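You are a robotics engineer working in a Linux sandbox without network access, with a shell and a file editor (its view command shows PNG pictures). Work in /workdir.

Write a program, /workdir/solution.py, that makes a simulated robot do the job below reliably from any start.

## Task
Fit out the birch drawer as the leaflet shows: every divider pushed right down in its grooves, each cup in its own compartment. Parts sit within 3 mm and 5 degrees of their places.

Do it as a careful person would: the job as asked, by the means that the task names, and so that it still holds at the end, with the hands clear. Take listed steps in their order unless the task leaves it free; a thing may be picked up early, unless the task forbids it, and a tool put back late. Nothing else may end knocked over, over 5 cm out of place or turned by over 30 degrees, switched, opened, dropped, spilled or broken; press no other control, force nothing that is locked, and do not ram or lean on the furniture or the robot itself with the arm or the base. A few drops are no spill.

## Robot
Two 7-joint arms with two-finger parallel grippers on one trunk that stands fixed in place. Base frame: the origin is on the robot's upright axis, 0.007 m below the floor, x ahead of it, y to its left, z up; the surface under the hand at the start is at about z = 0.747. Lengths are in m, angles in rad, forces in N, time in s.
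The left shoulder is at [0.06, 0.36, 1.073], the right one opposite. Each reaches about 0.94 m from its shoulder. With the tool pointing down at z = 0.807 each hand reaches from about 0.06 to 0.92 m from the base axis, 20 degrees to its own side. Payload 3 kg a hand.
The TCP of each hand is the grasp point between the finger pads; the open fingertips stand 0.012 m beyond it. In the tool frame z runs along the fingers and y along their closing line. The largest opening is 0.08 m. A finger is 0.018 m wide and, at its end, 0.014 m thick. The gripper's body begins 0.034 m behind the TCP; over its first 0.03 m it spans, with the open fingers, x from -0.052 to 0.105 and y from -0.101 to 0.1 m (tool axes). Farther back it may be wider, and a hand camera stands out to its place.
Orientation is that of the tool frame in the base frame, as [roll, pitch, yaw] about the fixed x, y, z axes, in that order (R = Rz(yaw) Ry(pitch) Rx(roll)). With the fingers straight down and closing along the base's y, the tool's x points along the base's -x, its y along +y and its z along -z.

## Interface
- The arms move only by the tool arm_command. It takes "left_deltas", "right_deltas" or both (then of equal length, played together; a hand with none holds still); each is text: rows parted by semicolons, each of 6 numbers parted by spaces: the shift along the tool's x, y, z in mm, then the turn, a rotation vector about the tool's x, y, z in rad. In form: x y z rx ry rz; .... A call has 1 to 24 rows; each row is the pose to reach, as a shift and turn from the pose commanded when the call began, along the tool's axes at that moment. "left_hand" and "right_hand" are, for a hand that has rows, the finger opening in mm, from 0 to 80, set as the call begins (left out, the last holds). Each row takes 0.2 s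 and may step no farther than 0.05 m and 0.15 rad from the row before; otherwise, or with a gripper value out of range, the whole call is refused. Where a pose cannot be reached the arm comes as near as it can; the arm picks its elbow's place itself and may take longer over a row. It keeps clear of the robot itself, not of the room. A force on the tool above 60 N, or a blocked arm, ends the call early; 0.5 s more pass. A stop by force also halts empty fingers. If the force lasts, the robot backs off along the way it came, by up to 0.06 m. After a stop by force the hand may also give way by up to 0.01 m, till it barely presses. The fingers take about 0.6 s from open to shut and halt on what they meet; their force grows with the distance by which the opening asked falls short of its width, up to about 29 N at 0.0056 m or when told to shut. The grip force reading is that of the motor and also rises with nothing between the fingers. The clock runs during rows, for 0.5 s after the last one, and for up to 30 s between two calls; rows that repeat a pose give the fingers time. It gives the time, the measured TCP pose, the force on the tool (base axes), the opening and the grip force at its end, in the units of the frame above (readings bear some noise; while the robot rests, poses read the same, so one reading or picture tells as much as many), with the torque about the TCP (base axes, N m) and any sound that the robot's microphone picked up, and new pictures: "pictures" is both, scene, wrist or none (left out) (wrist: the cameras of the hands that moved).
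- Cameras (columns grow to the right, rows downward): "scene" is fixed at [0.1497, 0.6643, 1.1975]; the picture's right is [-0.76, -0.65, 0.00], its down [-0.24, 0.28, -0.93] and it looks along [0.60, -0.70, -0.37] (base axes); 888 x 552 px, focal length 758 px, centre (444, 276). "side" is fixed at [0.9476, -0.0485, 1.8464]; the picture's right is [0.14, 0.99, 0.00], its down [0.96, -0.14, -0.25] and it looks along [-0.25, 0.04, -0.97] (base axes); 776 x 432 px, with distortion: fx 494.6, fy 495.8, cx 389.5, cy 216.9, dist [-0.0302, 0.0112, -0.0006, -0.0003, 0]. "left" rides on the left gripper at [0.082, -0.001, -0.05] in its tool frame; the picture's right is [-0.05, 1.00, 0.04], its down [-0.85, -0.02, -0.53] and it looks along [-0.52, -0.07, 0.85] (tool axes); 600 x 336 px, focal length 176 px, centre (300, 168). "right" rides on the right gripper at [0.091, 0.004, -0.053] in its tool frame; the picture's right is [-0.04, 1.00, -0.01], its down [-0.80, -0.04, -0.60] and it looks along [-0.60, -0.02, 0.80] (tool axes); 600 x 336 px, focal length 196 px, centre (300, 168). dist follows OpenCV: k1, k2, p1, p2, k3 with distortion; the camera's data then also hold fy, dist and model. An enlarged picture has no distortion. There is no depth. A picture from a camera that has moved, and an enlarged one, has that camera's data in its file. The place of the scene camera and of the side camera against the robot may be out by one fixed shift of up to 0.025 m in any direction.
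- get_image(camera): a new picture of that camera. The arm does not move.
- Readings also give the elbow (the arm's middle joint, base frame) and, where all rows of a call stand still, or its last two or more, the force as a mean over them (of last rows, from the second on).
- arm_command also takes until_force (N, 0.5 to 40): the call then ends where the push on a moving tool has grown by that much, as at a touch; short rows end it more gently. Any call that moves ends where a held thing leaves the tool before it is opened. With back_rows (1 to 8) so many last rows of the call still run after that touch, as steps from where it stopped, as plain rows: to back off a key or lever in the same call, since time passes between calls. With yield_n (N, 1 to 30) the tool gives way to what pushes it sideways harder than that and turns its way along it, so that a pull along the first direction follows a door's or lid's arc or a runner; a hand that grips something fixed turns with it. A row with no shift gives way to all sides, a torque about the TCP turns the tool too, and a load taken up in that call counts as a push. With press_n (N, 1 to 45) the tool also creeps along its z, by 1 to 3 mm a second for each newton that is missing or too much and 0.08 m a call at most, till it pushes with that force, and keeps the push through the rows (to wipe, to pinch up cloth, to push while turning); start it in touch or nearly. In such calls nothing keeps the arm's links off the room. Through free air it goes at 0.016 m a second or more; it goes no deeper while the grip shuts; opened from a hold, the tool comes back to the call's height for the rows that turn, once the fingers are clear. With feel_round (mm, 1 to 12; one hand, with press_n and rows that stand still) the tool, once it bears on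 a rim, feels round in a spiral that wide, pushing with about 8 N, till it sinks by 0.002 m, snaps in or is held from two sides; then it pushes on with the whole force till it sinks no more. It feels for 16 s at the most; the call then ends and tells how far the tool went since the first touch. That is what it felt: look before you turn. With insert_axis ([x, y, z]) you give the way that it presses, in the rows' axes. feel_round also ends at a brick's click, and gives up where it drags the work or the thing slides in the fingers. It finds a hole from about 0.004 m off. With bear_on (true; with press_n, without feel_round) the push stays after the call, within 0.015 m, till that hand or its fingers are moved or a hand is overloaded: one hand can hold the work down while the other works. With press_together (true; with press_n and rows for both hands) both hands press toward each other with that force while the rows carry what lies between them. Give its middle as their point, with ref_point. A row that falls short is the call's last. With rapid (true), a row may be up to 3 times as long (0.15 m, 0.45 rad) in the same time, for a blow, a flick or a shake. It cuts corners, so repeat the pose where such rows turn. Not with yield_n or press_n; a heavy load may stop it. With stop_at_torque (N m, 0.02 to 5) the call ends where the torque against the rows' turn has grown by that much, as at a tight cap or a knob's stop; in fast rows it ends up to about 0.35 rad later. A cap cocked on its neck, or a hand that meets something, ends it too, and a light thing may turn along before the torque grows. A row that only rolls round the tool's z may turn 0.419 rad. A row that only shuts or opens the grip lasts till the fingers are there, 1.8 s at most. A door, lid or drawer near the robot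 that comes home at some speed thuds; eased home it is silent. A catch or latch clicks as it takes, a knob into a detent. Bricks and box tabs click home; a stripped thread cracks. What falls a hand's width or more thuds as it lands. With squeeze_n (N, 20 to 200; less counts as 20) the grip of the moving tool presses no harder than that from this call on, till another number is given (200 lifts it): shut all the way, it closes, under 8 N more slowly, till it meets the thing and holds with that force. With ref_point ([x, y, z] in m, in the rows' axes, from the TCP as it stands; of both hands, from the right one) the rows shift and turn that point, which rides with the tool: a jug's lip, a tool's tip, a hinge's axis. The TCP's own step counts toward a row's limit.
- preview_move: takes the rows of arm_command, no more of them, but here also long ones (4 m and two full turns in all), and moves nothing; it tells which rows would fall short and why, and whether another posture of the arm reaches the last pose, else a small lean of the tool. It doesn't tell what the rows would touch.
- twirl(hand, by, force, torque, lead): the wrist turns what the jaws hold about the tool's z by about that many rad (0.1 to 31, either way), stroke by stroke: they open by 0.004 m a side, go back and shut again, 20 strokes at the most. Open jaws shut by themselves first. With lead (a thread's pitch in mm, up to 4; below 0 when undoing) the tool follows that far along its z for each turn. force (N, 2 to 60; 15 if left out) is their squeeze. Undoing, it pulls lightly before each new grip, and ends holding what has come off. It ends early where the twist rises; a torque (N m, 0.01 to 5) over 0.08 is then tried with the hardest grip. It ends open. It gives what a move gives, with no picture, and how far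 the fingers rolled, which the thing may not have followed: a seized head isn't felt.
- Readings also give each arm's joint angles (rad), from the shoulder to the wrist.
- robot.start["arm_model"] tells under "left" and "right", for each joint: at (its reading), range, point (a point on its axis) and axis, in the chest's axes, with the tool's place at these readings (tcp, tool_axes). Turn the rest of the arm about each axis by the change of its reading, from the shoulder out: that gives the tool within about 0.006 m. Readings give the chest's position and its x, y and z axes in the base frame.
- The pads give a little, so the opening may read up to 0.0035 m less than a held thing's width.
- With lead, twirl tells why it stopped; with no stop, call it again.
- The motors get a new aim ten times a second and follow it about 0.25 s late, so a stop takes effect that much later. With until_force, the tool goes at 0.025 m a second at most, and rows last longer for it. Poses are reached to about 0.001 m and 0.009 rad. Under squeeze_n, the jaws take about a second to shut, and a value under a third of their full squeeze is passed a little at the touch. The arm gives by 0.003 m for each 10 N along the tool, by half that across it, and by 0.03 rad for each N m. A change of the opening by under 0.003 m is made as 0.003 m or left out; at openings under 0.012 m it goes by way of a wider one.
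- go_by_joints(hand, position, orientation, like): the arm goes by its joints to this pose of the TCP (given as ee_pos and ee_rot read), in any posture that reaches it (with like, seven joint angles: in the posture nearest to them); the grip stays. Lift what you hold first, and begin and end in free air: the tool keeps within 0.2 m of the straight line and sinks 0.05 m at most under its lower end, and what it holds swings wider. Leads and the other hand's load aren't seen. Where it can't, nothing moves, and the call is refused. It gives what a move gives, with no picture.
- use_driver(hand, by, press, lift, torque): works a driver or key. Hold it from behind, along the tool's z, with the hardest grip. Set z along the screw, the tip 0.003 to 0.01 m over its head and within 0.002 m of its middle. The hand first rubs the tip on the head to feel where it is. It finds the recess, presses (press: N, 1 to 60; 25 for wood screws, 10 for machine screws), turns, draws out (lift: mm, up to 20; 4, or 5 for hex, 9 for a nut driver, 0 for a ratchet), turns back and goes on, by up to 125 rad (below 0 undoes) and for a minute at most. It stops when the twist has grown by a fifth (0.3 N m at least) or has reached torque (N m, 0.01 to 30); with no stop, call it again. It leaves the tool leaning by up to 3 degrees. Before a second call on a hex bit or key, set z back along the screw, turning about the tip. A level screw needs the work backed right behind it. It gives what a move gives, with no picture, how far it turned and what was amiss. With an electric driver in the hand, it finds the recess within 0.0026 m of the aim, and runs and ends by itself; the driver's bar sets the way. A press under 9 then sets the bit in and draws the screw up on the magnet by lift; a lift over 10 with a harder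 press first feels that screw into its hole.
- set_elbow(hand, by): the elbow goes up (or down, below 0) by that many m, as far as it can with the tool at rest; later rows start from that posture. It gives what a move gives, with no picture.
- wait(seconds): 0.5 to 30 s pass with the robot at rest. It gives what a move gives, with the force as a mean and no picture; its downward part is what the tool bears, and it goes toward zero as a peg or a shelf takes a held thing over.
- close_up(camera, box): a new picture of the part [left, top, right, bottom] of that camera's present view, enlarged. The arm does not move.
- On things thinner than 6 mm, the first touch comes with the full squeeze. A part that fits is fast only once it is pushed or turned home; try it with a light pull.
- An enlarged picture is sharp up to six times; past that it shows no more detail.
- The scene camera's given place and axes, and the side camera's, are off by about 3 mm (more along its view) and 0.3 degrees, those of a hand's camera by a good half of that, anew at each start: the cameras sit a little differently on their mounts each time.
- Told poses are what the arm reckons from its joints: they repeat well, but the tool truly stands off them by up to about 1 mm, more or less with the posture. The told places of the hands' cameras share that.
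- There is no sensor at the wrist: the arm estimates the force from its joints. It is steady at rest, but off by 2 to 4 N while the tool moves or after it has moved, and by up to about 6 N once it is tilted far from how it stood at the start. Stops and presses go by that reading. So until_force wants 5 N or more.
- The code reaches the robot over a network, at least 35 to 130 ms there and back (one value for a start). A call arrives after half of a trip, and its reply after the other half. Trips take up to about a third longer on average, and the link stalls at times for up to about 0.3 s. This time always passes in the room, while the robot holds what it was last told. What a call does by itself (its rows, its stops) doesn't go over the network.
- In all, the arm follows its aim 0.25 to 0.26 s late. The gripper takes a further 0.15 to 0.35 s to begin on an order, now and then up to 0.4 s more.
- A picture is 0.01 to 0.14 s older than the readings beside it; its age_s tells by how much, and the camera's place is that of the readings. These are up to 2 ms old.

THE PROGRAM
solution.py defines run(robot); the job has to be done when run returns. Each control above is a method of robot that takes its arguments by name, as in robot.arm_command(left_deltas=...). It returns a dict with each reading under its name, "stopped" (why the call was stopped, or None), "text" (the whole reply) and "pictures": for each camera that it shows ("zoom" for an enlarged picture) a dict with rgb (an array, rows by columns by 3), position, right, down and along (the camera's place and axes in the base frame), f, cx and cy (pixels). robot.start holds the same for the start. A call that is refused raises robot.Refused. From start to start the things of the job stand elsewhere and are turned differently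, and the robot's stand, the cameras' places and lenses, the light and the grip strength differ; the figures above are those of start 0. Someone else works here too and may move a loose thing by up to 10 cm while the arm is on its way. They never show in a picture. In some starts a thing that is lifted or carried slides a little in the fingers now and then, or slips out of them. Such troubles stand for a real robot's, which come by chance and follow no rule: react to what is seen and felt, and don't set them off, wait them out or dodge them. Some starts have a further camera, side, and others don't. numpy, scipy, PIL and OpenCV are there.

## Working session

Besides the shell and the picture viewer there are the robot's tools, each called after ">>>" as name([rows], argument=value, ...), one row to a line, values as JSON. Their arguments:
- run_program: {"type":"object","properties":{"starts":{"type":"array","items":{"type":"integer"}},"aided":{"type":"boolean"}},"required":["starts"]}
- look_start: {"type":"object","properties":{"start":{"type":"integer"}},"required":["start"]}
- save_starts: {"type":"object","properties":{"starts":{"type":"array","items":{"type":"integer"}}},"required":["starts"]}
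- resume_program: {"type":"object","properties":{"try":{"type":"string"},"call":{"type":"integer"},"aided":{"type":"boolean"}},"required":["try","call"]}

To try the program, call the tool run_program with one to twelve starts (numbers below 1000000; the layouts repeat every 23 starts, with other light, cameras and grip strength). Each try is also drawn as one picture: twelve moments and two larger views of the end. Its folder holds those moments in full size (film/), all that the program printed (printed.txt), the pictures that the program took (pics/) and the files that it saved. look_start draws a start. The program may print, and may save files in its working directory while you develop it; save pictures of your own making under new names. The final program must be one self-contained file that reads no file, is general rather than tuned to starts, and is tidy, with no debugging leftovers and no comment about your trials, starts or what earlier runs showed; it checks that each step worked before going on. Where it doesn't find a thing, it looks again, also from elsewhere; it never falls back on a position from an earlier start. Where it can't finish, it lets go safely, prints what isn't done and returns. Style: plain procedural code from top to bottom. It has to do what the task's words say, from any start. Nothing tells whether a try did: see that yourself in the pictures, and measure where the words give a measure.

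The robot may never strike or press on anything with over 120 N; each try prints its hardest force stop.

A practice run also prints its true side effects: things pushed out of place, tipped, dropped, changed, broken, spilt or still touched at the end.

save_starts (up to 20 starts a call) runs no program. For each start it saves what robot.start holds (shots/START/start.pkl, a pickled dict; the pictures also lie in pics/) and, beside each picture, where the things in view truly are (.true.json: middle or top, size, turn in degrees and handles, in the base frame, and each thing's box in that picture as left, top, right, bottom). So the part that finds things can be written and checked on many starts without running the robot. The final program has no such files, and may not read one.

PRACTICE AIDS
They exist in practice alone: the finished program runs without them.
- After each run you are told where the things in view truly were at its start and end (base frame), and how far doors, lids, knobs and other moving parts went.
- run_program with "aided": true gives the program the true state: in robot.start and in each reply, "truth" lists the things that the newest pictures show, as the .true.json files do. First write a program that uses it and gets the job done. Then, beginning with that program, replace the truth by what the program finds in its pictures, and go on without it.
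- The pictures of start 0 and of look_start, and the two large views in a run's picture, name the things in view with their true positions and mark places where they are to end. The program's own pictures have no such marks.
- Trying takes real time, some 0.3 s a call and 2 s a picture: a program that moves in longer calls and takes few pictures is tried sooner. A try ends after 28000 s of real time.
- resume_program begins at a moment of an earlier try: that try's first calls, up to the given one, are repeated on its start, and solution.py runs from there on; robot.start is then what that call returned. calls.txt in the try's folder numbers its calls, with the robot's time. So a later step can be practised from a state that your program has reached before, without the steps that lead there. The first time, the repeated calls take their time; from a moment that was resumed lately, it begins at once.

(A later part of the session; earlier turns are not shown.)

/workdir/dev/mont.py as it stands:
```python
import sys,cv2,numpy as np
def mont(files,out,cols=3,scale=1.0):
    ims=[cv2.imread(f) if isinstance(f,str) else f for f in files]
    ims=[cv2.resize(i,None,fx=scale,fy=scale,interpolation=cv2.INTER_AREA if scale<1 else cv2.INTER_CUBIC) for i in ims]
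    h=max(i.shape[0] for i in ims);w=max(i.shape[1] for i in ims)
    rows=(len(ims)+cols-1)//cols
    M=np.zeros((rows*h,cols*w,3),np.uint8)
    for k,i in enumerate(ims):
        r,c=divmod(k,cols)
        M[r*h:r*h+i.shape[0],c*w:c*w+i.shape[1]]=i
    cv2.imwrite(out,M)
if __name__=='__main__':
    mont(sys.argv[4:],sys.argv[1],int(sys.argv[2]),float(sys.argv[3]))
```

```bash
cd /workdir && cat src/40_plan.py
```

```text
# ---------------------------------------------------------------- planning

def box_points(boxes, spacing=0.011):
    points = []
    for low, high in boxes:
        axes = [np.linspace(a, b, int(np.ceil((b - a) / spacing)) + 1) for a, b in zip(low, high)]
        points.append(np.stack(np.meshgrid(*axes), -1).reshape(-1, 3))
    return np.concatenate(points)


def hand_points(hand, width):
    """Points all over the parts of the hand and its camera that could meet something."""
    body = [[[-0.018, -0.101, -0.032], [0.018, 0.101, -0.032]], [[-0.029, -0.103, -0.056], [0.029, 0.103, -0.056]],
            [[-0.053, -0.016, -0.08], [-0.032, 0.016, -0.043]]]
    body += [[[-0.02, y, -0.095], [0.02, y, -0.04]] for y in (-0.104, 0.104)]
    camera = carry(S['camera'][hand]['mount'], box_points([[[-0.015, -0.015, -0.028], [0.015, 0.015, 0]]]))
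    return np.concatenate([box_points(body), box_points(finger_boxes(width)), camera])


def clearance(points, solids, most=None):
    """How far the points keep from the solids: up to `most` or else their height over the table."""
    least = most or points[:, 2].min() - S['table']
    for T, boxes in solids:
        local = carry(inv(T), points)
        near = local[np.maximum(boxes[:, 0].min(0) - local, local - boxes[:, 1].max(0)).max(1) < least, None]
        if len(near):
            least = min(least, np.maximum(boxes[:, 0] - near, near - boxes[:, 1]).max(2).min())
    return least


def mark_ground():
    """Widens the ground known to be free of walls to all that lies between the robot and the kit."""
    points = [corners(thing['kind'], thing['T']) for thing in S['things'] + [S['drawer']]]
    points += [[S['shoulder'][hand] + [0, 0.05 * side_of(hand), 0] for hand in HANDS]]
    S['ground'] = np.concatenate([S['ground']] + points)
    S['border'] = ConvexHull(S['ground'][:, :2]).equations


def overhang(points):
    return (points[:, :2] @ S['border'][:, :2].T + S['border'][:, 2]).max()


def fitted():
    return [thing for thing in S['things'] if 'place' in thing]


def loose():
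    return [thing for thing in S['things'] if 'place' not in thing]


def others(thing):
    return [S['drawer'], S['leaflet']] + [each for each in S['things'] if each is not thing]


def solids_but(thing):
    return [solid(each) for each in others(thing)]


def choices(*values):
    return [grid.ravel() for grid in np.meshgrid(*values)]


def both_ways(values):
    return np.union1d(values, np.negative(values))


def tip_depth(pitch):
    """How far the fingertips' lowest corner lies under the TCP."""
    return 0.0105 * np.cos(pitch) + 0.009 * abs(np.sin(pitch))


# A set of grips is: their costs, the width between the pads, the tool in the thing's axes
# as the fingers shut, and the tool in these axes once the thing hangs free between the pads.

def edge_grips(kind, depths=(0.01, 0.005, 0.001), rolled=True):
    """Grips on a board's faces, over its upper edge."""
    rolls = np.arange(17) / 20 if kind == 'rail' else np.arange(5) / 10
    offset, depth, yaw, pitch, roll = choices(both_ways(GRIP_OFFSETS[kind]), depths, [0, np.pi], np.arange(-9, 10) / 10, both_ways(rolls * rolled))
    at = np.c_[offset * S['scale'] * np.cos(yaw), np.zeros(len(yaw)), HEIGHT * S['scale'] - depth]
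    cost = 50 * abs(offset + 0.002) + 4 * abs(pitch) + 15 * abs(roll) + 30 * np.maximum(abs(roll) - 0.4, 0) + (0.01 - depth) ** 2 * 25000
    return cost, THICK * S['scale'], pose(at, tool_axes(yaw, pitch, roll)), pose(at, tool_axes(yaw, pitch))


def flat_grips(kind):
    """Grips on the long edges of a lying board; the cheapest leave room for the other hand."""
    offset, yaw, pitch = choices(both_ways(GRIP_OFFSETS[kind]), [0, np.pi], np.arange(-8, 9) / 10)
    at = np.c_[offset * S['scale'] * np.cos(yaw), np.zeros(len(yaw)), tip_depth(pitch) + 0.003]
    grip = inv(laid_down(kind)) @ pose(at, tool_axes(yaw, pitch))
    cost = 50 * abs(offset - (0.058 if kind == 'grooved' else 0.022)) + 4 * abs(pitch - (0.7 if kind == 'short' else 0))
    return cost, HEIGHT * S['scale'], grip, grip


def rim_grips(most):
    """Grips on a cup's wall, pitched by no more than `most`."""
    angle, yaw, pitch = choices(np.radians(np.arange(0, 360, 15)), [-np.pi / 2, np.pi / 2], both_ways(np.arange(0, most + 0.01, 0.1)))
    at = np.c_[np.c_[np.cos(angle), np.sin(angle)] * (CUP_RADIUS - CUP_WALL / 2), np.full(len(angle), CUP_HEIGHT - 0.002)]
    grip = pose(at * S['scale'], tool_axes(angle + yaw, pitch))
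    return 4 * abs(pitch), CUP_WALL + 0.001, grip, grip


def body_grips():
    """Grips round the outside of a cup, from above, from the side and from below."""
    yaw, pitch = choices(np.radians(np.arange(0, 360, 15)), np.arange(-24, 25) / 10)
    height = np.interp(abs(pitch), [1.0, np.pi - 1.0], [CUP_HEIGHT - 0.013, 0.013]) * S['scale']
    grip = pose(height[:, None] * UP, tool_axes(yaw, pitch)) @ pose(-0.003 * UP)
    return 2 * abs(pitch), 2 * CUP_RADIUS * S['scale'], grip, grip


def alike(thing, goal):
    """The poses in which a thing looks as it does at the goal; the long rail is swung round only high in the air."""
    poses = [goal @ upright(0, 0, 0, angle) for angle in np.radians(np.arange(0, 360, 15 if thing['kind'] == 'cup' else 180))]
    free = thing['kind'] != 'rail' or thing['T'][2, 3] > carrying_height()
    return [T for T in poses if free or T[:3, 0] @ thing['T'][:3, 0] >= 0]


def strain(hand, T):
    """A cost for a stretched arm, a wound-up or bent-back wrist and a steeply leaning tool; endless out of reach."""
    _, distance, roll = posture(hand, T)
    excess = np.maximum([distance - 0.68, abs(roll - ROLL_MIDDLE[hand]) - 2.3, -0.1 - bend(hand, T), T[..., 2, 2] + 0.7], 0)
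    return np.where(reaches(hand, T), 0.2 * abs(roll) + np.tensordot([30, 2, 20, 10], excess, 1), np.inf)


def crowding(hand, T):
    return np.where(norm(T[..., :2, 3] - parked(other(hand))[:2, 3], axis=-1) < 0.28, np.inf, 0)


def best_plan(thing, grips, goals, limit):
    """The cheapest way, under the limit, to bring a thing to one of the goals, or None."""
    kind, around = thing['kind'], solids_but(thing)
    ends = np.array([T for goal in goals for T in alike(thing, goal)])
    costs, span, closings, holds = grips
    starts, best = thing['T'] @ closings, None
    for hand in HANDS if goals else ():
        leaving = hand_points(hand, span + LEAVING_PLAY[kind])
        cost = costs + strain(hand, starts) / 2 + crowding(hand, starts)
        for T in S['failed']:
            cost += 6 * ((norm(starts[:, :3, 3] - T[:3, 3], axis=1) < 0.011) & (starts[:, :3, 0] @ T[:3, 0] > 0.9))
        for i in np.argsort(cost):
            if cost[i] >= limit:
                break
            stops = ends @ holds[i]
            total = np.where(reaches(hand, stops, STRETCH - 0.02), cost[i] + strain(hand, stops) + crowding(hand, stops), np.inf)
            if total.min() >= limit:
                continue
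            width = min(span + TAKING_PLAY[kind] + 0.025 * norm(gap(closings[i], holds[i])[1]), 0.08)
            points = carry(starts[i], hand_points(hand, width))
            if clearance(points, around, 1) < 0.002 or points[:, 2].min() < S['table'] + 0.001:
                continue
            if kind in ('cup', 'short'):
                total += 100 * max(overhang(points) - 0.05, 0)
            for k in np.argsort(total):
                if total[k] < limit and clearance(carry(stops[k], leaving), around) > 0.0025:
                    limit = total[k]
                    best = {'hand': hand, 'span': span, 'width': width, 'grip': closings[i], 'hold': holds[i], 'goal': ends[k], 'cost': limit}
    return best


def rest_places(thing, lying=False):
    """Free places on the table, in front of the drawer, where a thing can be stood or laid and taken afresh."""
    farthest = min(corners('drawer', S['drawer']['T'])[:, 0].min() - (0.115 if lying else 0.06), 0.47)
    spots = [upright(max(x, NEAREST), y, S['table'], np.pi / 2) for y in (0, 0.08, -0.08, 0.16, -0.16, 0.24, -0.24) for x in (farthest, 0.36)]
    points = box_points(shape(thing['kind'])[1])
    spots = [T for T in spots if clearance(carry(T, points), solids_but(thing), 0.05) > 0.04]
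    if lying:
        return [T @ upright(0, 0, 0, yaw) @ laid_down(thing['kind']) for T in spots for yaw in (0, np.pi)]
    return spots[:3]


def passing(giver, thing):
    """How the other hand can take over a board that is held flat: the board's pose in the air,
    its pose in the giver's hand, and the taker's grip. None if there is no room for both hands."""
    kind, taker = thing['kind'], other(giver)
    yaw, roll, y = choices(np.radians(np.arange(0, 360, 15)), [0.6, 0.8, 1.0], [-0.08, 0, 0.08])
    airs = pose(np.c_[0 * y + 0.52, y, 0 * y + S['table'] + 0.21], Rotation.from_euler('ZX', np.c_[yaw, roll]).as_matrix())
    costs, span, grips, _ = edge_grips(kind, [0.01], False)
    widths = {giver: thing['span'] + LEAVING_PLAY[kind], taker: span + 0.016}
    points = {hand: hand_points(hand, widths[hand]) for hand in HANDS}
    least, best = np.inf, None
    for held in (thing['held'], flipped(kind, thing['held'], 1)):
        for cost, grip in zip(costs, grips):
            tools = {giver: inv(held), taker: grip}
            room = min(clearance(carry(tools[hand], points[hand]), [(tools[other(hand)], hand_boxes(widths[other(hand)]))], 0.05) for hand in HANDS)
            bodies = norm(carry(tools[giver], -0.07 * UP)[0] - carry(grip, -0.07 * UP)[0])
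            if room < 0.006 or bodies < 0.11:
                continue
            total = cost / 4 - 50 * room - 0.5 * airs[:, :3, 0] @ (tool(giver) @ held)[:3, 0]
            for hand in HANDS:
                T = airs @ tools[hand]
                arm, _, wound = posture(hand, T)
                crossing = 0.12 - side_of(hand) * (arm + S['shoulder'][hand])[:, 1]
                total += strain(hand, T) + 0.5 * abs(wound - ROLL_MIDDLE[hand]) + np.maximum(0.35 - bend(hand, T), 0) * 5 + np.maximum(crossing, 0) * 30
            if total.min() < least:
                least, best = total.min(), (airs[total.argmin()], held, grip)
    return best


def leaflet():
    """The leaflet's steps: name, kind and place in the drawer's axes."""
    steps = [('rail', 'rail', RAIL_X, 0, np.pi / 2)]
    steps += [('grooved divider', 'grooved', GROOVED_X, COLUMN * k, 0) for k in (1.5, 0.5, -0.5, -1.5)]
    steps += [('back divider', 'short', BACK_X, COLUMN * k, 0) for k in (1.5, 0.5, -0.5)]
    steps += [('cross divider', 'short', GROOVED_X + ROW * row, COLUMN * k, np.pi / 2) for row, k in ((0, 2), (1, 1), (-1, -1), (0, -2))]
    steps += [(name, 'cup', BACK_X, COLUMN * k, 0) for name, k in (('white cup', 2), ('blue cup', 1), ('red cup', 0))]
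    return [(name, kind, upright(*np.array([x, y, FLOOR]) * S['scale'], yaw)) for name, kind, x, y, yaw in steps]
```

```bash
cd /workdir && cat src/50_work.py
```

```text
# ---------------------------------------------------------------- handling

def need(condition, trouble='the arm could not go on'):
    if not condition:
        raise Setback(trouble)


def carrying_height():
    return S['table'] + 0.15


def holds(hand, span):
    return max(span - 0.005, 0.001) < opening(hand) < span + 0.005


def set_fingers(hand, width):
    send(hand, [S['aim'][hand]] * 5, width=width, touching=True)


def relocate(views, thing, play):
    """Fits a resting thing anew, within `play` of where it was. True if it is there."""
    kind, T, solids = thing['kind'], thing['T'], solids_but(thing)
    T = best_shift(views, *shape(kind), T, lattice([play, play, 0], play / 12) @ T[:3, :3], solids)[1]
    T, share = refit(views, kind, T, play, solids)
    log('   relocate', kind, mm(thing['T'], T), '%.2f' % share)
    thing['T'] = T
    return share > 0.35


def take(thing, plan):
    hand, back = plan['hand'], -0.04 * (thing['T'] @ plan['hold'])[:3, 2]
    park(other(hand))
    S['failed'].append(thing['T'] @ plan['grip'])
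    need(travel(hand, shifted(thing['T'] @ plan['grip'], back + UP * 0.04), carrying_height(), width=plan['width'], rest=2))
    need(relocate([snap(hand, corners(thing['kind'], thing['T'], 0.01))], thing, 0.006), 'the part is not where it was')
    goal = thing['T'] @ plan['grip']
    move(hand, shifted(goal, back), goal, until_force=8)
    need(norm(gap(goal, tool(hand))[0]) < 0.004, 'the hand met something')
    set_fingers(hand, 0)
    log('   shut', opening(hand), S['reading'][hand + '_grip_force'])
    if not holds(hand, plan['span']):
        set_fingers(hand, plan['width'])
        raise Setback('the fingers missed the part')
    thing.update(held=inv(plan['hold']), hand=hand, span=plan['span'])
    if not move(hand, shifted(goal, UP * 0.025), until_force=25):
        move(hand, goal, until_force=8)
        let_go(hand, thing)
        raise Setback('the part did not come up')
    S['failed'].pop()


def let_go(hand, thing):
    set_fingers(hand, thing['span'] + LEAVING_PLAY[thing['kind']])
    del thing['held']


def lift(hand, height=0.08):
    return move(hand, shifted(S['aim'][hand], UP * height), step=0.02, rest=2)


def set_down(hand, thing, place):
    goal = place @ inv(thing['held'])
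    need(travel(hand, shifted(goal, UP * 0.03), carrying_height()))
    need(holds(hand, thing['span']), 'the part slipped out')
    if move(hand, shifted(goal, UP * 0.003), until_force=8):
        move(hand, shifted(goal, -UP * 0.001), step=0.001, until_force=6, touching=True)
    log('   down', mm(goal, tool(hand)))
    thing['T'] = place
    let_go(hand, thing)
    lift(hand)


def put_away(hand, thing):
    """Stands a held thing on a free place, or else lays it there."""
    points = hand_points(hand, thing['span'] + LEAVING_PLAY[thing['kind']])
    for lying in (False, True):
        tools = [T @ inv(thing['held']) for place in rest_places(thing, lying) for T in alike(thing, place)]
        for T in sorted(tools, key=lambda T: strain(hand, T)):
            if strain(hand, T) + crowding(hand, T) < np.inf and clearance(carry(T, points), solids_but(thing)) > 0.002:
                return set_down(hand, thing, T @ thing['held'])
    raise Setback('there is no room to put the part down')


def stand_up(giver, thing):
    """Passes a board that is held flat to the other hand, which stands it on the table."""
    taker, way = other(giver), passing(giver, thing)
    if way is None:
        return put_away(giver, thing)
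    air, held, grip = way
    goal, span = air @ grip, THICK * S['scale']
    log('   pass', air[:3, 3], air[:3, 0], air[:3, 2], grip[:3, 3], 'pitch %.2f' % np.arcsin(grip[2, 0]))
    before = shifted(goal, 0.04 * (air[:3, 2] - goal[:3, 2]))
    need(travel(giver, air @ inv(held), carrying_height()))
    need(holds(giver, thing['span']), 'the part slipped out')
    need(travel(taker, shifted(before, [0, 0.08 * side_of(taker), 0]), carrying_height(), width=span + 0.016))
    if move(taker, before, goal, step=0.01, rest=1):
        set_fingers(taker, 0)
    if not holds(taker, span):
        set_fingers(taker, span + 0.016)
        move(taker, before, step=0.01)
        raise Setback('the other hand did not get the part')
    let_go(giver, thing)
    thing.update(T=air, held=inv(grip), hand=taker, span=span)
    away = shifted(S['aim'][giver], 0.04 * (air[:3, 1] - S['aim'][giver][:3, 2]))
    need(move(giver, away, shifted(away, [0, 0.08 * side_of(giver), 0]), step=0.015))
    park(giver)
    put_away(taker, thing)


def drag(thing):
    """Slides a lying board, under the shut fingertips, to where it has more room. False if there is no way to."""
    around, points = solids_but(thing), carry(thing['T'], box_points(shape(thing['kind'])[1]))
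    top = carry(thing['T'], np.array([0, THICK, HEIGHT]) / 2 * S['scale'])

    def merit(shift):
        blocked = min(clearance(points + shift * share, around, 1) for share in np.arange(1, 7) / 6) < -0.001
        if blocked or (top + shift)[0] < NEAREST or overhang((top + shift)[None]) > 0.01:
            return -1
        return clearance(points + shift, around, 0.09) - 0.1 * norm(shift) - max((top + shift)[0] - 0.75, 0)

    shift = max((turn(UP * yaw) @ [way, 0, 0] for yaw in np.radians(np.arange(0, 360, 15)) for way in (0.03, 0.06, 0.09, 0.12)), key=merit)
    yaw, pitch = choices(np.radians(np.arange(0, 360, 15)), np.arange(-8, 9) / 10)
    touches = pose(top + UP * tip_depth(pitch)[:, None], tool_axes(yaw, pitch))
    costs = [4 * abs(pitch) + sum(strain(hand, T) + crowding(hand, T) for T in (touches, pose(shift) @ touches)) for hand in HANDS]
    for which, i in zip(*np.unravel_index(np.argsort(costs, axis=None), np.shape(costs))):
        hand, touch = HANDS[which], touches[i]
        body = carry(touch, hand_points(hand, 0))
        if costs[which][i] < np.inf and merit(shift) > -1 and clearance(np.r_[body, body + shift / 2, body + shift], around) > 0.003:
            log('drag', hand, shift, yaw[i], pitch[i])
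            park(other(hand))
            need(travel(hand, shifted(touch, UP * 0.04), carrying_height(), width=0))
            move(hand, shifted(touch, -UP * 0.003), until_force=8, touching=True)
            move(hand, shifted(touch, shift - UP * 0.003), until_force=15, touching=True)
            lift(hand)
            return True
    return False


def tipped(place, half, lead, trail):
    """A board's pose with its lower corners at +half and -half shifted by lead and trail from their seats."""
    lead, trail = np.array(lead), np.array(trail)
    return place @ pose((lead + trail) / 2, turn(np.cross([0.5 / half, 0, 0], lead - trail)))


def seats(kind, place):
    """For the ends at +x and -x of a board: the middle of the groove's floor, and the groove's height."""
    scale, found = S['scale'], []
    for end in (1, -1):
        point = carry(S['drawer']['T'] @ place, [end * LENGTH[kind] / 2 * scale, 0, 0])
        seat = (point, (DRAWER_HEIGHT - FLOOR) * scale)
        for host in fitted():
            if host['kind'] in ('rail', 'grooved'):
                local = carry(inv(S['drawer']['T'] @ host['place']), point)
                if abs(local[1]) < THICK / 2 and abs(local[0]) < LENGTH[host['kind']] / 2 * scale:
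                    seat = (carry(host['T'], local), HEIGHT * scale)
        found.append(seat)
    return found


def measure_drawer(views):
    """Fits the drawer anew, and in it the dividers that have grooves."""
    before = S['drawer']['T']
    solids = [solid(thing) for thing in S['things']]
    T = best_shift(views, *shape('drawer'), before, lattice([0.008, 0.008, 0], 0.0006), solids)[1]
    T, _, share = fit_edges(views, *shape('drawer'), T, [0.003, 0.003, 0.002, 0.003, 0.003, 0.02, 0], reach=4.0, solids=solids)
    log('   drawer', mm(before, T), '%.2f' % share)
    need(share > 0.55, 'the drawer is not where it was')
    move_drawer_to(T)
    for thing in fitted():
        if thing['kind'] in ('rail', 'grooved'):
            thing['T'] = fit_edges(views, *shape(thing['kind']), thing['T'], [0.0005, 0.0005, 0, 0, 0, 0.003, 0],
                                   solids=solids_but(thing))[0]


def register(views):
    """Corrects the place of the camera that took these views by how they show the drawer."""
    drawer = S['drawer']
    edges = np.concatenate([carry(inv(drawer['T']) @ thing['T'], shape(thing['kind'])[0])
                            for thing in [drawer] + fitted() if thing['kind'] in ('drawer', 'rail', 'grooved')])
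    boxes, solids = shape('drawer')[1], [solid(thing) for thing in S['things']]
    across = lattice([0.006, 0.006, 0], 0.0004) @ (inv(drawer['T']) @ views[0]['eye'])[:3, :3].T
    T = best_shift(views, edges, boxes, drawer['T'], across, solids)[1]
    T, _, share = fit_edges(views, edges, boxes, T, [0.001] * 3 + [0.002] * 3 + [0], solids=solids)
    log('   register', mm(drawer['T'], T), '%.2f' % share)
    for view in views:
        view['eye'] = drawer['T'] @ inv(T) @ view['eye']


def side_views(hand, thing):
    """The idle hand's views of a thing and of the drawer under it, the nearer end first."""
    T, kind = thing['T'], thing['kind']
    points = corners(kind, T, 0.012)
    points = np.concatenate([points + UP * 0.005, np.c_[points[:, :2], np.full(8, S['table'] + 0.04)]])
    near = carry(inv(T), points)[:, 0] * (inv(T) @ tool(other(hand)))[0, 3] > 0
    views = [snap(other(hand), part, 5.0) for part in ([points[near], points[~near]] if kind == 'rail' else [points])]
    for view in views:
        view['blinds'].append((tool(hand), hand_boxes(opening(hand))))
    register(views)
    return views


def measure_part(thing, own, side, play):
    """Fits a part anew: across by the working hand's views, if any, along and in height by the idle hand's.
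    Gives the share of its edges found."""
    edges, boxes = shape(thing['kind'])
    solids = solids_but(thing)
    turns = np.arange(-round(play / 0.001), round(play / 0.001) + 1) * 0.001 / edges[..., 0].max()
    middle = pose(UP * 0.03)
    T = max((best_shift(side, edges, boxes, thing['T'] @ pose(UP * 0.03, turn([0, angle, 0])) @ inv(middle),
                        lattice([play, 0, play], 0.0006), solids) for angle in turns), key=lambda trial: trial[0])[1]
    if thing['kind'] == 'cup':
        T, _, share = fit_edges(own + side, edges, boxes, T, [0.003, 0.003, 0.003, 0.05, 0.05, 0, 0], reach=5.0, solids=solids)
    else:
        T = fit_edges(own, edges, boxes, T, [0, 0.0004, 0, 0.002, 0, 0.004, 0], solids=solids)[0]
        T, _, share = fit_edges(side, edges, boxes, T, [0.002, 0, 0.002, 0, 0.02, 0, 0], solids=solids)
        if len(side) > 1:
            T = best_shift(side[:1], edges, boxes, T, lattice([0.003, 0, 0], 0.0001), solids)[1]
    log('   part', mm(thing['T'], T), '%.2f' % share)
    if share > 0.4:
        thing['T'] = T
    return share > 0.4


def measure_held(hand, thing, own):
    """Finds how a thing sits in the fingers."""
    need(holds(hand, thing['span']), 'the part slipped out')
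    T = own[0]['tool'] if own else tool(hand)
    thing['T'] = T @ thing['held']
    side = side_views(hand, thing)
    need(measure_part(thing, own, side, 0.007) or measure_part(thing, own, side, 0.02), 'the part is not seen in the fingers')
    thing['held'] = inv(T) @ thing['T']


def hover(hand, thing, place):
    """Holds a thing over its place, with the idle hand looking on, and measures both."""
    goal = shifted(S['drawer']['T'] @ place, UP * ((DRAWER_HEIGHT - FLOOR) * S['scale'] + 0.018))
    need(travel(hand, goal @ inv(thing['held']), carrying_height()))
    watch(other(hand), goal)
    thing['T'] = tool(hand) @ thing['held']
    own = [snap(hand)]
    measure_drawer(own)
    measure_held(hand, thing, own)


def push_down(hand, goal):
    """Pushes on, bit by bit, till the tool is at the goal or bears as much as it may; then eases off."""
    for _ in range(30):
        way = tool(hand)[2, 3] - goal[2, 3]
        stride = min(max(way, 0) + 0.003, (HARDEST_PUSH - norm(S['reading'][hand + '_force'])) / ARM_STIFFNESS)
        if stride < 0.001 or not move(hand, at_height(goal, S['aim'][hand][2, 3] - stride), step=0.0025, rest=1, touching=True):
            break
        if way < 0.0015:
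            break
    log('   pushed', _, mm(goal, tool(hand)), S['reading'][hand + '_force'])
    move(hand, at_height(goal, tool(hand)[2, 3]), step=0.006, rest=1, touching=True)


def enter_grooves(hand, thing, place, scope):
    """Feels first one end of a board, then the other, into its groove, and slides it down. True if it went in."""
    half = LENGTH[thing['kind']] / 2 * S['scale']
    ends = np.array([[half, 0, 0], [-half, 0, 0]])
    (front, front_height), (back, back_height) = seats(thing['kind'], place)
    goal = S['drawer']['T'] @ place
    goal = tipped(goal, half, *(carry(inv(goal), [front, back]) - ends))
    log('   seat', mm(S['drawer']['T'] @ place, goal), 'span %.1f' % ((norm(front - back) - 2 * half) * 1000))
    sways = scope * (0.001 + 0.013 * half) * np.array([0] + [1, 1, -1, -1] * 3 + [0])
    depths, nudge = np.linspace(-0.001, 0.0035, len(sways)), scope * 0.0014
    if back_height > front_height:
        half = -half
    high, low = max(front_height, back_height), min(front_height, back_height)
    raised = max(high, low + 0.006)

    def at(along, lead, trail, lead_sway=0.0, trail_sway=0.0):
        along *= np.sign(half)
        return tipped(goal, half, [along, lead_sway, min(lead, trail)], [along, trail_sway, trail]) @ inv(thing['held'])

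    need(move(hand, at(-nudge, high + 0.002, raised + 0.002), rest=1))
    log('   A', ends_at(goal, hand, thing, half, high, low))
    lead_down = [at(-nudge, high - depth, raised - depth, lead_sway=sway) for sway, depth in zip(sways, depths)]
    lead_in = [at(along, high - depths[-1], raised - depths[-1], lead_sway=sway / 2)
               for sway, along in zip(sways[5:], np.linspace(-nudge, nudge, 9))]
    need(move(hand, *lead_down, *lead_in, touching=True))
    log('   B', ends_at(goal, hand, thing, half, high, low))
    trail_down = [at(nudge, high - depths[-1], low - depth, trail_sway=sway) for sway, depth in zip(sways, depths)]
    need(move(hand, at(nudge, high - depths[-1], low + 0.0025), *trail_down, at(nudge / 2, high, low - 0.005), touching=True))
    log('   D', ends_at(goal, hand, thing, half, high, low))
    measure_held(hand, thing, [])
    log('   D2', ends_at(goal, hand, thing, half, high, low))
    if carry(inv(goal) @ thing['T'], ends)[:, 2].max() > low - 0.002:
        log('MISSED THE GROOVE')
        return False
    move(hand, at(0, high, low - 0.008), at(0, high, 0), step=0.004, until_force=12, touching=True)
    log('   depth %.1f' % ((inv(goal) @ tool(hand) @ thing['held'])[2, 3] * 1000))
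    push_down(hand, at(0, high, 0))
    thing['T'] = tool(hand) @ thing['held']
    return True


def press(hand, thing, along, depth):
    """Pushes a board down by that depth with the shut fingertips, that far along from its middle."""
    top = carry(thing['T'], [along, 0, HEIGHT * S['scale']])
    pitches = np.array(sorted(np.arange(-8, 9) / 10, key=abs))
    axes = tool_axes(yaw_of(S['aim'][hand]) + np.pi, pitches)
    touches = pose(top + UP * tip_depth(pitches)[:, None], axes)
    touch = touches[np.maximum(posture(hand, touches)[1], STRETCH - 0.02).argmin()]
    above = shifted(touch, UP * 0.008)
    need(travel(hand, above, above[2, 3]))
    set_fingers(hand, 0)
    push_down(hand, shifted(touch, -UP * depth))
    thing['T'] = shifted(thing['T'], UP * (tool(hand)[2, 3] - touch[2, 3]))
    need(lift(hand, 0.035))


def fit_divider(hand, thing, place):
    for scope in (1.0, 1.0, 1.6):
        hover(hand, thing, place)
        if enter_grooves(hand, thing, place, scope):
            break
    else:
        raise Setback('the divider did not enter its grooves')
    let_go(hand, thing)
    need(lift(hand, 0.055))
    goal, half = S['drawer']['T'] @ place, LENGTH[thing['kind']] / 2 * S['scale']
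    for _ in range(20):
        views = side_views(hand, thing)
        need(measure_part(thing, [], views, 0.008) or measure_part(thing, [], views, 0.025), 'the divider is not seen in its grooves')
        proud = carry(inv(goal) @ thing['T'], [[half, 0, 0], [-half, 0, 0]])[:, 2]
        log('   proud', proud * 1000)
        if proud.max() < 0.0015:
            thing.update(T=goal, place=place)
            return
        # A tight divider goes down more easily end by end.
        press(hand, thing, 0.6 * half * np.sign(proud[0] - proud[1]), min(proud.max(), np.ptp(proud) + 0.004))
    raise Stuck('a divider does not go right down')


def fit_cup(hand, thing, place):
    hover(hand, thing, place)
    goal = S['drawer']['T'] @ place @ inv(thing['held'])
    need(move(hand, shifted(goal, UP * 0.066), shifted(goal, UP * 0.005), step=0.005, until_force=8), 'the cup met something')
    move(hand, goal, step=0.001, until_force=6, touching=True)
    log('   cup', mm(goal, tool(hand)))
    thing['T'] = S['drawer']['T'] @ place
    let_go(hand, thing)
    lift(hand, 0.06)
    views = [snap(hand)]
    measure_drawer(views)
    need(relocate(views, thing, 0.006), 'the cup is not seen in its compartment')
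    log('   cup off', (thing['T'] - S['drawer']['T'] @ place)[:2, 3] * 1000)
    if norm((thing['T'] - S['drawer']['T'] @ place)[:2, 3]) < 0.0018:
        thing['place'] = place


def slid():
    return (S['drawer']['T'][:3, 3] - S['home']) * [1, 1, 0]


def slide_drawer(shift):
    """Takes the drawer by its near wall and slides it over the table."""
    def grip():
        T = upright(*S['drawer']['T'][:3, 3], wrap(yaw_of(S['drawer']['T']), np.pi))
        return T @ pose(np.array([(WALL - DRAWER_DEPTH) / 2, 0, DRAWER_HEIGHT - 0.012]) * S['scale'], tool_axes(-side_of(hand) * np.pi / 2))

    hand = HANDS[int(S['drawer']['T'][1, 3] < 0)]
    park(other(hand))
    need(travel(hand, shifted(grip(), UP * 0.08), carrying_height(), width=0.04, rest=2))
    measure_drawer([snap(hand)])
    need(move(hand, shifted(grip(), UP * 0.04), grip(), until_force=8), 'the hand met something')
    set_fingers(hand, 0)
    move(hand, shifted(grip(), shift), step=0.005, until_force=25, touching=True)
    set_fingers(hand, 0.04)
    lift(hand)
    follow_drawer(look_down([S['drawer']['T'][:2, 3] + shift[:2] + (0, y) for y in (0.11, -0.11)]))


def pull_drawer():
    """Draws the drawer nearer, which makes room for the hand behind it. False if it is as near as it may come."""
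    T = S['drawer']['T']
    way = min(corners('drawer', T)[:, 0].min() - NEAREST - 0.055, 0.08)
    if way < 0.02:
        return False
    log('pull', way)
    points, solids = carry(T, box_points(shape('drawer')[1][:1]) + UP * 0.02), [solid(thing) for thing in loose()]
    shifts = [turn(UP * (wrap(yaw_of(T), np.pi) + angle)) @ [-way, 0, 0] for angle in (0, 0.1, -0.1, 0.2, -0.2, 0.4, -0.4)]
    slide_drawer(max(shifts, key=lambda shift: clearance(np.r_[points + shift / 2, points + shift], solids, 0.03)))
    return True


def relay_plan(thing, limit):
    """A way to bring a thing to where it can be taken better."""
    kind = thing['kind']
    if kind != 'cup':
        return best_plan(thing, edge_grips(kind), rest_places(thing), limit) or best_plan(thing, flat_grips(kind), [thing['T']], limit)
    for grips, lying in ((rim_grips(0.3), False), (body_grips(), False), (body_grips(), True), (rim_grips(0.9), False)):
        plan = best_plan(thing, grips, rest_places(thing, lying), limit)
        if plan:
            return plan


def relay(thing, limit):
    plan = relay_plan(thing, limit)
    if plan:
        log(thing['name'], 'relay', tell(plan))
        take(thing, plan)
        if thing['kind'] != 'cup' and plan['span'] > 2 * THICK:
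            stand_up(plan['hand'], thing)
        else:
            set_down(plan['hand'], thing, plan['goal'])
    return bool(plan)


def bring(name, kind, place):
    """Brings a part to its place or, if no grip serves for that, a step nearer to it. True once it is fitted."""
    parts = sorted((thing for thing in loose() if thing['name'] in (name, kind)), key=lambda thing: thing['T'][0, 3])
    need(parts, 'it is not seen')
    fallen = [thing for thing in parts if thing['T'][2, 2] < 0.99]
    if any(relay(thing, 14) for thing in fallen):
        return False
    standing = [thing for thing in parts if thing['T'][2, 2] >= 0.99]
    for thing in standing:
        plan = best_plan(thing, rim_grips(0.3) if kind == 'cup' else edge_grips(kind), [S['drawer']['T'] @ place], 3.5)
        if plan:
            log(name, 'direct', tell(plan))
            take(thing, plan)
            (fit_cup if kind == 'cup' else fit_divider)(plan['hand'], thing, inv(S['drawer']['T']) @ plan['goal'])
            park(other(plan['hand']))
            return 'place' in thing
    behind = parts[0]['T'][:2, 3] - S['drawer']['T'][:2, 3]
    if any(relay(thing, 14) for thing in standing) or behind[0] > 0.6 * abs(behind[1]) and pull_drawer():
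        return False
    if kind != 'cup' and any(drag(thing) for thing in fallen if thing['T'][2, 1] > 0.8):
        survey()
    else:
        need(any(relay(thing, 30) for thing in parts), 'there is no way to take it')
    return False


def free_hands():
    """Puts down whatever is held, and takes both hands out of the way."""
    for thing in S['things']:
        if 'held' in thing and holds(thing['hand'], thing['span']):
            hand = thing['hand']
            park(other(hand))
            try:
                put_away(hand, thing)
            except Setback:
                if holds(hand, thing['span']):
                    move(hand, at_height(S['aim'][hand], S['table'] + 0.02), until_force=6)
                    let_go(hand, thing)
        thing.pop('held', None)
    for hand in sorted(HANDS, key=lambda hand: tool(hand)[0, 3]):
        if opening(hand) < 0.014:
            set_fingers(hand, 0.02)
        park(hand)


def do_step(name, kind, place):
    done, setbacks = False, 0
    for _ in range(16):
        try:
            done = done or bring(name, kind, place)
            if done and norm(slid()) > 0.02:
                slide_drawer(-slid())
            elif done:
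                return
        except Setback as setback:
            setbacks += 1
            if setbacks > 5:
                break
            print('%s: %s; looking again.' % (name, setback))
            log('SETBACK', truth_now())
            free_hands()
            survey()
    raise Stuck('the %s could not be fitted' % name)
```

```bash
cd /workdir && cat src/80_setup.py dev/debug.py dev/probe3.py dev/build.sh dev/rb.sh dev/ev.sh dev/p.sh dev/plantest.py
```

```text
def set_up(robot):
    start = robot.start
    chest = pose(start['chest position'], np.array(start['chest axes']).T)
    S.clear()
    S.update(robot=robot, reading=start, shoulder={}, aim={}, trust={}, camera={}, things=[], failed=[],
             table=TABLE, ground=np.zeros((0, 3)))
    for hand in HANDS:
        picture = start['pictures'][hand]
        mount = inv(tool(hand)) @ eye_of(picture)
        S['camera'][hand] = {'told': mount, 'mount': mount, 'f': picture['f'], 'size': np.array(picture['rgb'].shape[1::-1], float),
                             'centre': np.array([picture['cx'], picture['cy']])}
        S['shoulder'][hand] = carry(chest, start['arm_model'][hand]['point'][0])
        S['aim'][hand], S['trust'][hand] = tool(hand), 2


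# ---- development hooks
import pickle, time, traceback
np.set_printoptions(precision=2, suppress=True, linewidth=200)
DBG = {'views': [], 'calls': 0, 'truth': {}, 'notes': []}
class Spy:
    def __init__(self, robot): self.r = robot; self.start = robot.start
    def __getattr__(self, name):
        f = getattr(self.r, name)
        if name == 'Refused': return f
        def call(**kw):
            r = f(**kw); DBG['calls'] += 1
            t = r.get('text', '')
            if name in ('arm_command', 'wait', 'go_by_joints'):
                extra = [l for l in t.split('\n') if l.strip() and not l.startswith(('time_s', 'left_', 'right_', 'chest', 'left joints', 'right joints'))]
                if r.get('stopped') or len(' '.join(extra)) > DBG.get('plain', 0): log('REPLY', r.get('stopped'), ' | '.join(extra)[:300])
            if 'truth' in r: DBG['last_truth'] = r['truth']
            return r
        return call
def log(*a): print('[%d]' % DBG['calls'], *a, flush=True)
_snap = snap
def snap(hand, *a, **k):
    v = _snap(hand, *a, **k)
    DBG['views'].append(dict({key: v[key] for key in ('f', 'centre', 'eye', 'tool', 'blinds')}, png=cv2.imencode('.png', v['image'].astype(np.uint8))[1], hand=hand, call=DBG['calls'],
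                             by=traceback.extract_stack()[-2].name, width=opening(hand), truth=DBG.get('last_truth'),
                             state=pickle.loads(pickle.dumps({key: S[key] for key in S if key not in ('robot', 'reading')}))))
    return v
KIND = {'long drawer rail': 'rail', 'grooved divider': 'grooved', 'short divider': 'short'}
def things_from_truth(truth):
    out = []
    for t in truth:
        k = KIND.get(t['name'], 'cup' if 'organizer cup' in t['name'] else None)
        if k:
            z = S['table'] + (0 if k == 'cup' else RACK_FLOOR * S['scale'])
            out.append(dict(kind=k, name=t['name'].replace('organizer ', ''), T=upright(*t['centre'][:2], z, yaw_of(S['drawer']['T']) if k == 'cup' else np.radians(t['yaw']))))
    return out
def dump():
    pickle.dump(dict(views=DBG['views'], notes=DBG['notes'], truth=S['robot'].start.get('truth'), state={key: S[key] for key in S if key not in ('robot', 'reading')}), open('data.pkl', 'wb'))
def scene_zoom(P, k, name):
    c = S['robot'].start['pictures']['scene']
    u, v = project(dict(eye=eye_of(c), f=c['f'], centre=np.array([c['cx'], c['cy']])), np.array(P))
    H, W = c['rgb'].shape[:2]; w, h = W / k, H / k
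    l = min(max(u - w / 2, 0), W - w); t = min(max(v - h / 2, 0), H - h)
    cv2.imwrite(name + '.png', S['robot'].close_up(camera='scene', box=[l, t, l + w, t + h])['pictures']['zoom']['rgb'][:, :, ::-1])
def mm(A, B):
    a, b = gap(A, B); return np.r_[a, b] * 1000
def ends_at(goal, hand, thing, half, high, low):
    return (carry(inv(goal) @ tool(hand) @ thing['held'], [[half, 0, 0], [-half, 0, 0]]) - [[half, 0, high], [-half, 0, low]]).ravel() * 1000
def off(thing):
    c = [np.array(t['centre'][:2]) - thing['T'][:2, 3] for t in (DBG.get('last_truth') or []) + (S['robot'].start.get('truth') or []) if KIND.get(t['name'], t['name'][-3:]) == thing['kind']]
    return min(c, key=norm) * 1000 if c else None
def truth_now():
    r = S['robot'].get_image(camera='scene')
    old = S['robot'].start.get('truth') or []
    return [(t['name'], t['centre'], t['yaw'], t['tilt']) for t in r.get('truth') or [] if not any(norm(np.subtract(t['centre'], o['centre'])) < 0.002 for o in old)
            and not any(norm(np.subtract(t['centre'][:2], f['T'][:2, 3])) < 0.004 for f in fitted())]
def tell(p):
    return '%s cost %.1f span %.0f %s pitch %.2f roll %.2f' % (p['hand'], p['cost'], p['span'] * 1000, p['grip'][:3, 3] * 1000, np.arcsin(np.clip(p['hold'][1 if 0.03 < p['span'] < 0.05 else 2, 0], -1, 1)), norm(gap(p['grip'], p['hold'])[1]))

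def run(robot):
    set_up(Spy(robot))
    try:
        for h in HANDS:
            log('calib', h, calibrate(h), mm(S['camera'][h]['told'], S['camera'][h]['mount']))
        wide = find_drawer()
        log('drawer', S['drawer']['T'][:3, 3] * 1000, np.degrees(yaw_of(S['drawer']['T'])), S['scale'] * 404)
        survey(wide)
        for step in leaflet():
            do_step(*step)
        free_hands()
        log('DONE')
    except Stuck as e:
        log('STUCK', e)
    finally:
        r = S['robot'].get_image(camera='scene'); DBG['notes'].append(r.get('truth'))
        dump()
        print(' ' * 2500)
#!/bin/bash
cd /workdir && cat src/*.py dev/debug.py ${1:-dev/probe3.py} > solution.py && python3 -m pyflakes solution.py 2>/dev/null; python3 -c "import ast;ast.parse(open('/workdir/solution.py').read())"
#!/bin/bash
# rb.sh RUN CALL probe : build with the state saved at that call's view
cd /workdir && python3 - "$1" "$2" <<'P'
import sys,pickle,base64
d=pickle.load(open('/workdir/runs/%s/data.pkl'%sys.argv[1],'rb'))
v=[v for v in d['views'] if v['call']<=int(sys.argv[2])][-1]; print('state from',v['call'],v['by'])
open('/workdir/dev/state.py','w').write('''
import base64
STATE=%r
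def restore(robot):
    S.update(pickle.loads(base64.b64decode(STATE))); S.update(robot=Spy(robot), reading=robot.start); DBG['calls']=%s
    for h in HANDS:
        if norm(gap(S['aim'][h], tool(h))[0]) > 0.005: S['aim'][h], S['trust'][h] = tool(h), 0
'''%(base64.b64encode(pickle.dumps(v['state'])),sys.argv[2]))
P
cat dev/state.py $3 > /tmp/probe.py; dev/build.sh /tmp/probe.py
#!/bin/bash
for r in /workdir/runs/$1_*; do n=$(basename $r); echo "== $n"; W=${W:-150} /workdir/dev/p.sh $n | grep -v "FORCE" | grep -E "\] (STUCK|MISSED|REPLY|pull|DONE)|looking again|may not|Error|Traceback|Not done" | sed 's/the commanded pose is now the measured one//; s/out of reach, approached as far as the arm can//' | head -${N:-14}; done
#!/bin/bash
grep -v "^ *$" /workdir/runs/$1/printed.txt | sed 's/  */ /g; s/\[ /[/g; s/the force on the tool changed by as much as was asked.*/FORCE/' | cut -c1-${W:-170}
exec(open('/workdir/dev/rec.py').read().split("if __name__")[0])
exec(open('/workdir/dev/debug.py').read().split('def tell(p)')[1].join(['def tell(p)','']))
for k in map(int,sys.argv[1:]):
    S.update(pickle.load(open('/workdir/dev/found%d.pkl'%k,'rb')))
    for th in loose():
        if th['T'][2,2]<0.99:
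            t0=time.time(); p=relay_plan(th,14); print(k,th['kind'],th['T'][:3,3].round(3),'tilt %.0f'%np.degrees(np.arccos(th['T'][2,2])),p and tell(p),p and 'goal up %.1f'%p['goal'][2,2],'%.1fs'%(time.time()-t0))
            if p and th['kind']!='cup' and p['span']>0.02:
                th.update(held=inv(p['hold']),span=p['span']); tool=lambda h: th['T']@p['grip']; t0=time.time(); w=passing(p['hand'],th)
                if w:
                    air,held,grip=w; print('    pass',air[:3,3].round(2),air[:3,0].round(2),air[:3,2].round(2),grip[:3,3],'pitch %.2f'%np.arcsin(grip[2,0]),[(h,round(float(bend(h,T)),2),round(float(posture(h,T)[2]),2)) for h,T in ((p['hand'],air@inv(held)),(other(p['hand']),air@grip))],'%.1fs'%(time.time()-t0))
                else: print('    no pass')
```

```bash
cd /workdir && cat dev/rec.py dev/rec3.py dev/lib.py dev/show.py dev/probe5.py; ls dev/*.pkl; ls runs | tr '\n' ' '
```

```text
exec(open('/workdir/dev/fallen.py').read())
def off(t): return ''
LOG=[]
def log(*a): LOG.append(a)
def centre(kind,T): return carry(T,[0,0,(CUP_HEIGHT if kind=='cup' else HEIGHT)/2*S['scale']])
def match(kind,T,truth):
    c=[t for t in truth if t['kind']==kind]
    if not c: return None,99
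    t=min(c,key=lambda t:norm(centre(kind,T)-t['centre'])); return t,norm(centre(kind,T)-t['centre'])*1000
def getcase(k):
    if k<90: return case('018_start%d'%k)
    d=loadrun('019_start%d'%k); vs=[v for v in d['views'] if v['by']=='look_down' and v['call']>322][:30]
    tr={(t['name'],)+tuple(np.round(t['centre'],2)):dict(t,kind=KIND.get(t['name'],'cup')) for v in vs for t in v['truth'] or [] if t['name'] in KIND or 'organizer cup' in t['name']}
    return d,vs,list(tr.values())
if __name__=='__main__':
  for k in map(int,sys.argv[1:]):
    d,vs,truth=getcase(k); views=[V(v) for v in vs]; S['things']=fitted(); LOG.clear(); t0=time.time()
    follow_drawer(views[:13])
    for th in others(None): claim(views,th)
    for kind in COUNT:
        if missing(kind): adopt(views[:13],kind,standing_poses(views[:13],kind),0.33)
    new=[t for t in S['things'] if 'place' not in t]; sc=[a[2] for a in LOG if a[0]=='   found']
    print(k,'standing',' '.join('%s%s%s'%(t['kind'][0],s[1:],'' if match(t['kind'],t['T'],truth)[1]<3.5 else '(!%.0f)'%match(t['kind'],t['T'],truth)[1]) for t,s in zip(new,sc)),'%.0fs'%(time.time()-t0),flush=True)
    for kind in COUNT:
        if not missing(kind): continue
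        t0=time.time(); poses=standing_poses(views,kind)+fallen_poses(views,kind); n=len(S['things']); LOG.clear(); want=missing(kind)
        bad=max([evidence(views,kind,T) for T in poses if match(kind,T,truth)[1]>25]+[0])
        adopt(views,kind,poses,0.15)
        out=[]
        for th,a in zip(S['things'][n:],LOG):
            t,e=match(kind,th['T'],truth); out.append('ev %s err %.1f tilt %s/%s'%(a[2],e,a[5],t and t['tilt']))
        print('    ',kind,want,out,'false %.2f'%bad,'%.0fs'%(time.time()-t0),flush=True)
    pickle.dump({k:v for k,v in S.items()},open('/workdir/dev/found%d.pkl'%k,'wb'))
exec(open('/workdir/dev/rec.py').read().split("if __name__")[0])
_t=tumble
for a in sys.argv[1:]:
    k,kind=int(a[:2]),a[2:]
    d,vs,truth=getcase(k); views=[V(v) for v in vs]; S.update(pickle.load(open('/workdir/dev/found%d.pkl'%k,'rb')))
    S['things']=[t for t in S['things'] if match(t['kind'],t['T'],truth)[1]<6 and (t['kind']!=kind or t['T'][2,2]>0.99)]
    truth=[t for t in truth if t['kind']==kind and not any(norm(centre(th['kind'],th['T'])-t['centre'])<0.006 for th in S['things'])]
    for th in others(None): claim(views,th)
    R=[]
    def tumble(views,hull,T,random):
        s,T2=_t(views,hull,T,random); R.append((s,match(kind,T,truth)[1],match(kind,T2,truth)[1],np.degrees(np.arccos(T2[2,2])))); return s,T2
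    poses=fallen_poses(views,kind); R.sort(reverse=True)
    print(a,[(t['centre'],t['tilt']) for t in truth])
    print('  near proposals',[(i,'%.2f %.0f->%.0f t%.0f'%r) for i,r in enumerate(R) if r[1]<25 or r[2]<10][:6])
    print('  top',['%.2f %.0f'%(r[0],r[2]) for r in R[:8]])
    print('  final',sorted([('%.2f'%evidence(views,kind,T),round(match(kind,T,truth)[1])) for T in poses],reverse=True)[:5],flush=True)
import glob,pickle,sys,time
sys.path.insert(0,'/workdir/dev')
from mont import mont
for f in sorted(glob.glob('/workdir/src/*.py')): exec(compile(open(f).read(),f,'exec'))
np.set_printoptions(precision=4,suppress=True,linewidth=160)
def mkview(p):
    im=p['rgb'].astype(np.float32)
    return dict(image=im,smooth=cv2.GaussianBlur(im,(0,0),0.6),eye=eye_of(p),f=p['f'],centre=np.array([p['cx'],p['cy']]),tool=p['tool'],blinds=[(p['tool'],hand_boxes(p['width']))],hand=p['hand'],tag=p.get('tag'),width=p['width'])
def sets():
    for f in sorted(glob.glob('/workdir/runs/00[67]_start*/data.pkl')):
        d=pickle.load(open(f,'rb')); d['views']=[mkview(p) for p in d['pics']]; d['name']=f.split('/')[-2]; yield d
def draw(view,items,k=2,solids=()):
    im=cv2.resize(view['image'].astype(np.uint8),None,fx=k,fy=k,interpolation=cv2.INTER_CUBIC)[:,:,::-1].copy()
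    for edges,boxes,T in items:
        p,_=visible_marks(view,edges,T,list(solids)+[(T2,b) for _,b,T2 in items])
        if len(p)==0: continue
        for u,v in (project(view,carry(T,p))+0.5)*k-0.5:
            cv2.circle(im,(int(round(u)),int(round(v))),1 if k>1.5 else 0,(255,0,255),-1)
    return im
def item(kind,T,s): return SHAPES[kind]['edges']*s,SHAPES[kind]['boxes']*s,T
def top_outline(kind,s):
    e=SHAPES[kind]['edges']; return e[(e[:,:,2]>e[:,:,2].max()-1e-6).all(1)]*s
def log(*a): print(*a)
def mm(A,B):
    a,b=gap(A,B); return np.r_[a,b]*1000
def loadrun(name):
    d=pickle.load(open(glob.glob(f'/workdir/runs/{name}/data.pkl')[0],'rb'))
    return d
def V(v,state=True):
    v=dict(v); im=cv2.imdecode(v['png'],1).astype(np.float32)
    v.update(image=im,smooth=cv2.GaussianBlur(im,(0,0),0.6),field=edge_field(im),unclaimed=np.ones(im.shape[:2],np.float32))
    if state: S.update(pickle.loads(pickle.dumps(v['state'])))
    return v
def bgr(v): return cv2.imdecode(v['png'],1)[:,:,::-1].copy()
def at_call(d,*calls): return [v for c in calls for v in d['views'] if v['call']==c]
exec(open('/workdir/dev/lib.py').read())
d=loadrun(sys.argv[1]); ims=[]
for v in at_call(d,*map(int,sys.argv[3:])):
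    im=bgr(v); cv2.putText(im,str(v['call']),(4,16),0,0.6,(0,255,255),2); ims.append(im)
mont(ims,'/workdir/dev/'+sys.argv[2],3 if len(ims)>4 else 2)

def run(robot):
    set_up(Spy(robot))
    rng = np.random.default_rng(int(robot.start['pictures']['left']['rgb'].sum()))
    global free_hands
    def free_hands(): raise Stuck('setback')
    try:
        for h in HANDS: calibrate(h)
        wide = find_drawer()
        find_leaflet([wide] + survey())
        k = rng.choice([0, 1, 2, 3, 6, 9]); log('K', k)
        steps = leaflet()
        for step in steps[:k]:
            do_step(*step)
        for kind in COUNT:
            step = [s for s in steps[k:] if s[1] == kind]
            if not step: continue
            name, kind, place = step[0]
            thing = min([t for t in S['things'] if t['kind'] == kind and 'place' not in t], key=lambda t: t['T'][0, 3])
            plan = plans(thing, [S['drawer']['T'] @ place], 3.5) or plans(thing, rest_places(thing), 16)
            if not plan: continue
            _, hand, width, grip, hold, goal = plan
            take(hand, thing, width, grip, hold)
            A = at_height(S['aim'][hand], carrying_height()); B = at_height(goal @ hold, carrying_height())
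            f = max(0, rng.uniform(-0.15, 1)); log('DROP', kind, f)
            travel(hand, between(A, B, f), carrying_height())
            send(hand, [S['aim'][hand]] * 8, width=0.03)
            S['things'] = [t for t in S['things'] if t is not thing]
    except (Stuck, Setback) as e:
        log('STUCK', e)
    finally:
        for h in HANDS: send(h, [S['aim'][h]], width=0.08); park(h)
        log('NOW', truth_now())
        DBG['notes'].append(len(DBG['views']))
        first = [(-0.17, 0.11), (0.02, 0.11), (0.2, 0.11), (0.2, 0.36), (0.02, 0.36), (-0.15, 0.33)]
        second = [(-0.26, 0.04), (-0.06, 0.02), (0.14, 0.02), (0.12, 0.24), (0.1, 0.42), (-0.07, 0.42), (-0.07, 0.24), (-0.26, 0.24)]
        for spots in (first, second):
            middle = S['drawer']['T'][:2, 3]
            look_down([middle + (x, side * y) for side in (1, -1) for x, y in spots] + [middle + (spots[1][0], 0.54)])
        dump()
        print(' ' * 2500)
dev/drawers.pkl
dev/found69.pkl
dev/found70.pkl
dev/found71.pkl
dev/found72.pkl
dev/found74.pkl
dev/found75.pkl
dev/found76.pkl
dev/found77.pkl
dev/found78.pkl
dev/found79.pkl
dev/found80.pkl
dev/found97.pkl
002_start0 003_start0 003_start1 003_start10 003_start11 003_start2 003_start3 003_start4 003_start5 003_start6 003_start7 003_start8 003_start9 004_start0 005_start0 006_start23 007_start24 007_start25 007_start27 007_start29 007_start30 007_start31 007_start32 007_start34 008_start0 008_start2 008_start8 009_start0 010_start0 011_start0 012_start23 012_start24 012_start25 012_start26 012_start27 012_start29 012_start34 014_start24 015_start24 016_start47 016_start49 016_start57 017_start49 018_start69 018_start70 018_start71 018_start72 018_start73 018_start74 018_start75 018_start76 018_start77 018_start78 018_start79 018_start80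 019_start100 019_start102 019_start103 019_start73 019_start75 019_start92 019_start93 019_start94 019_start95 019_start96 019_start97 019_start99 020_start75 021_start75 022_start75 023_start75 024_start75 025_start75 026_start75 027_start75 028_start92 029_start92 030_start93 031_start93 032_start75 033_start103 
```

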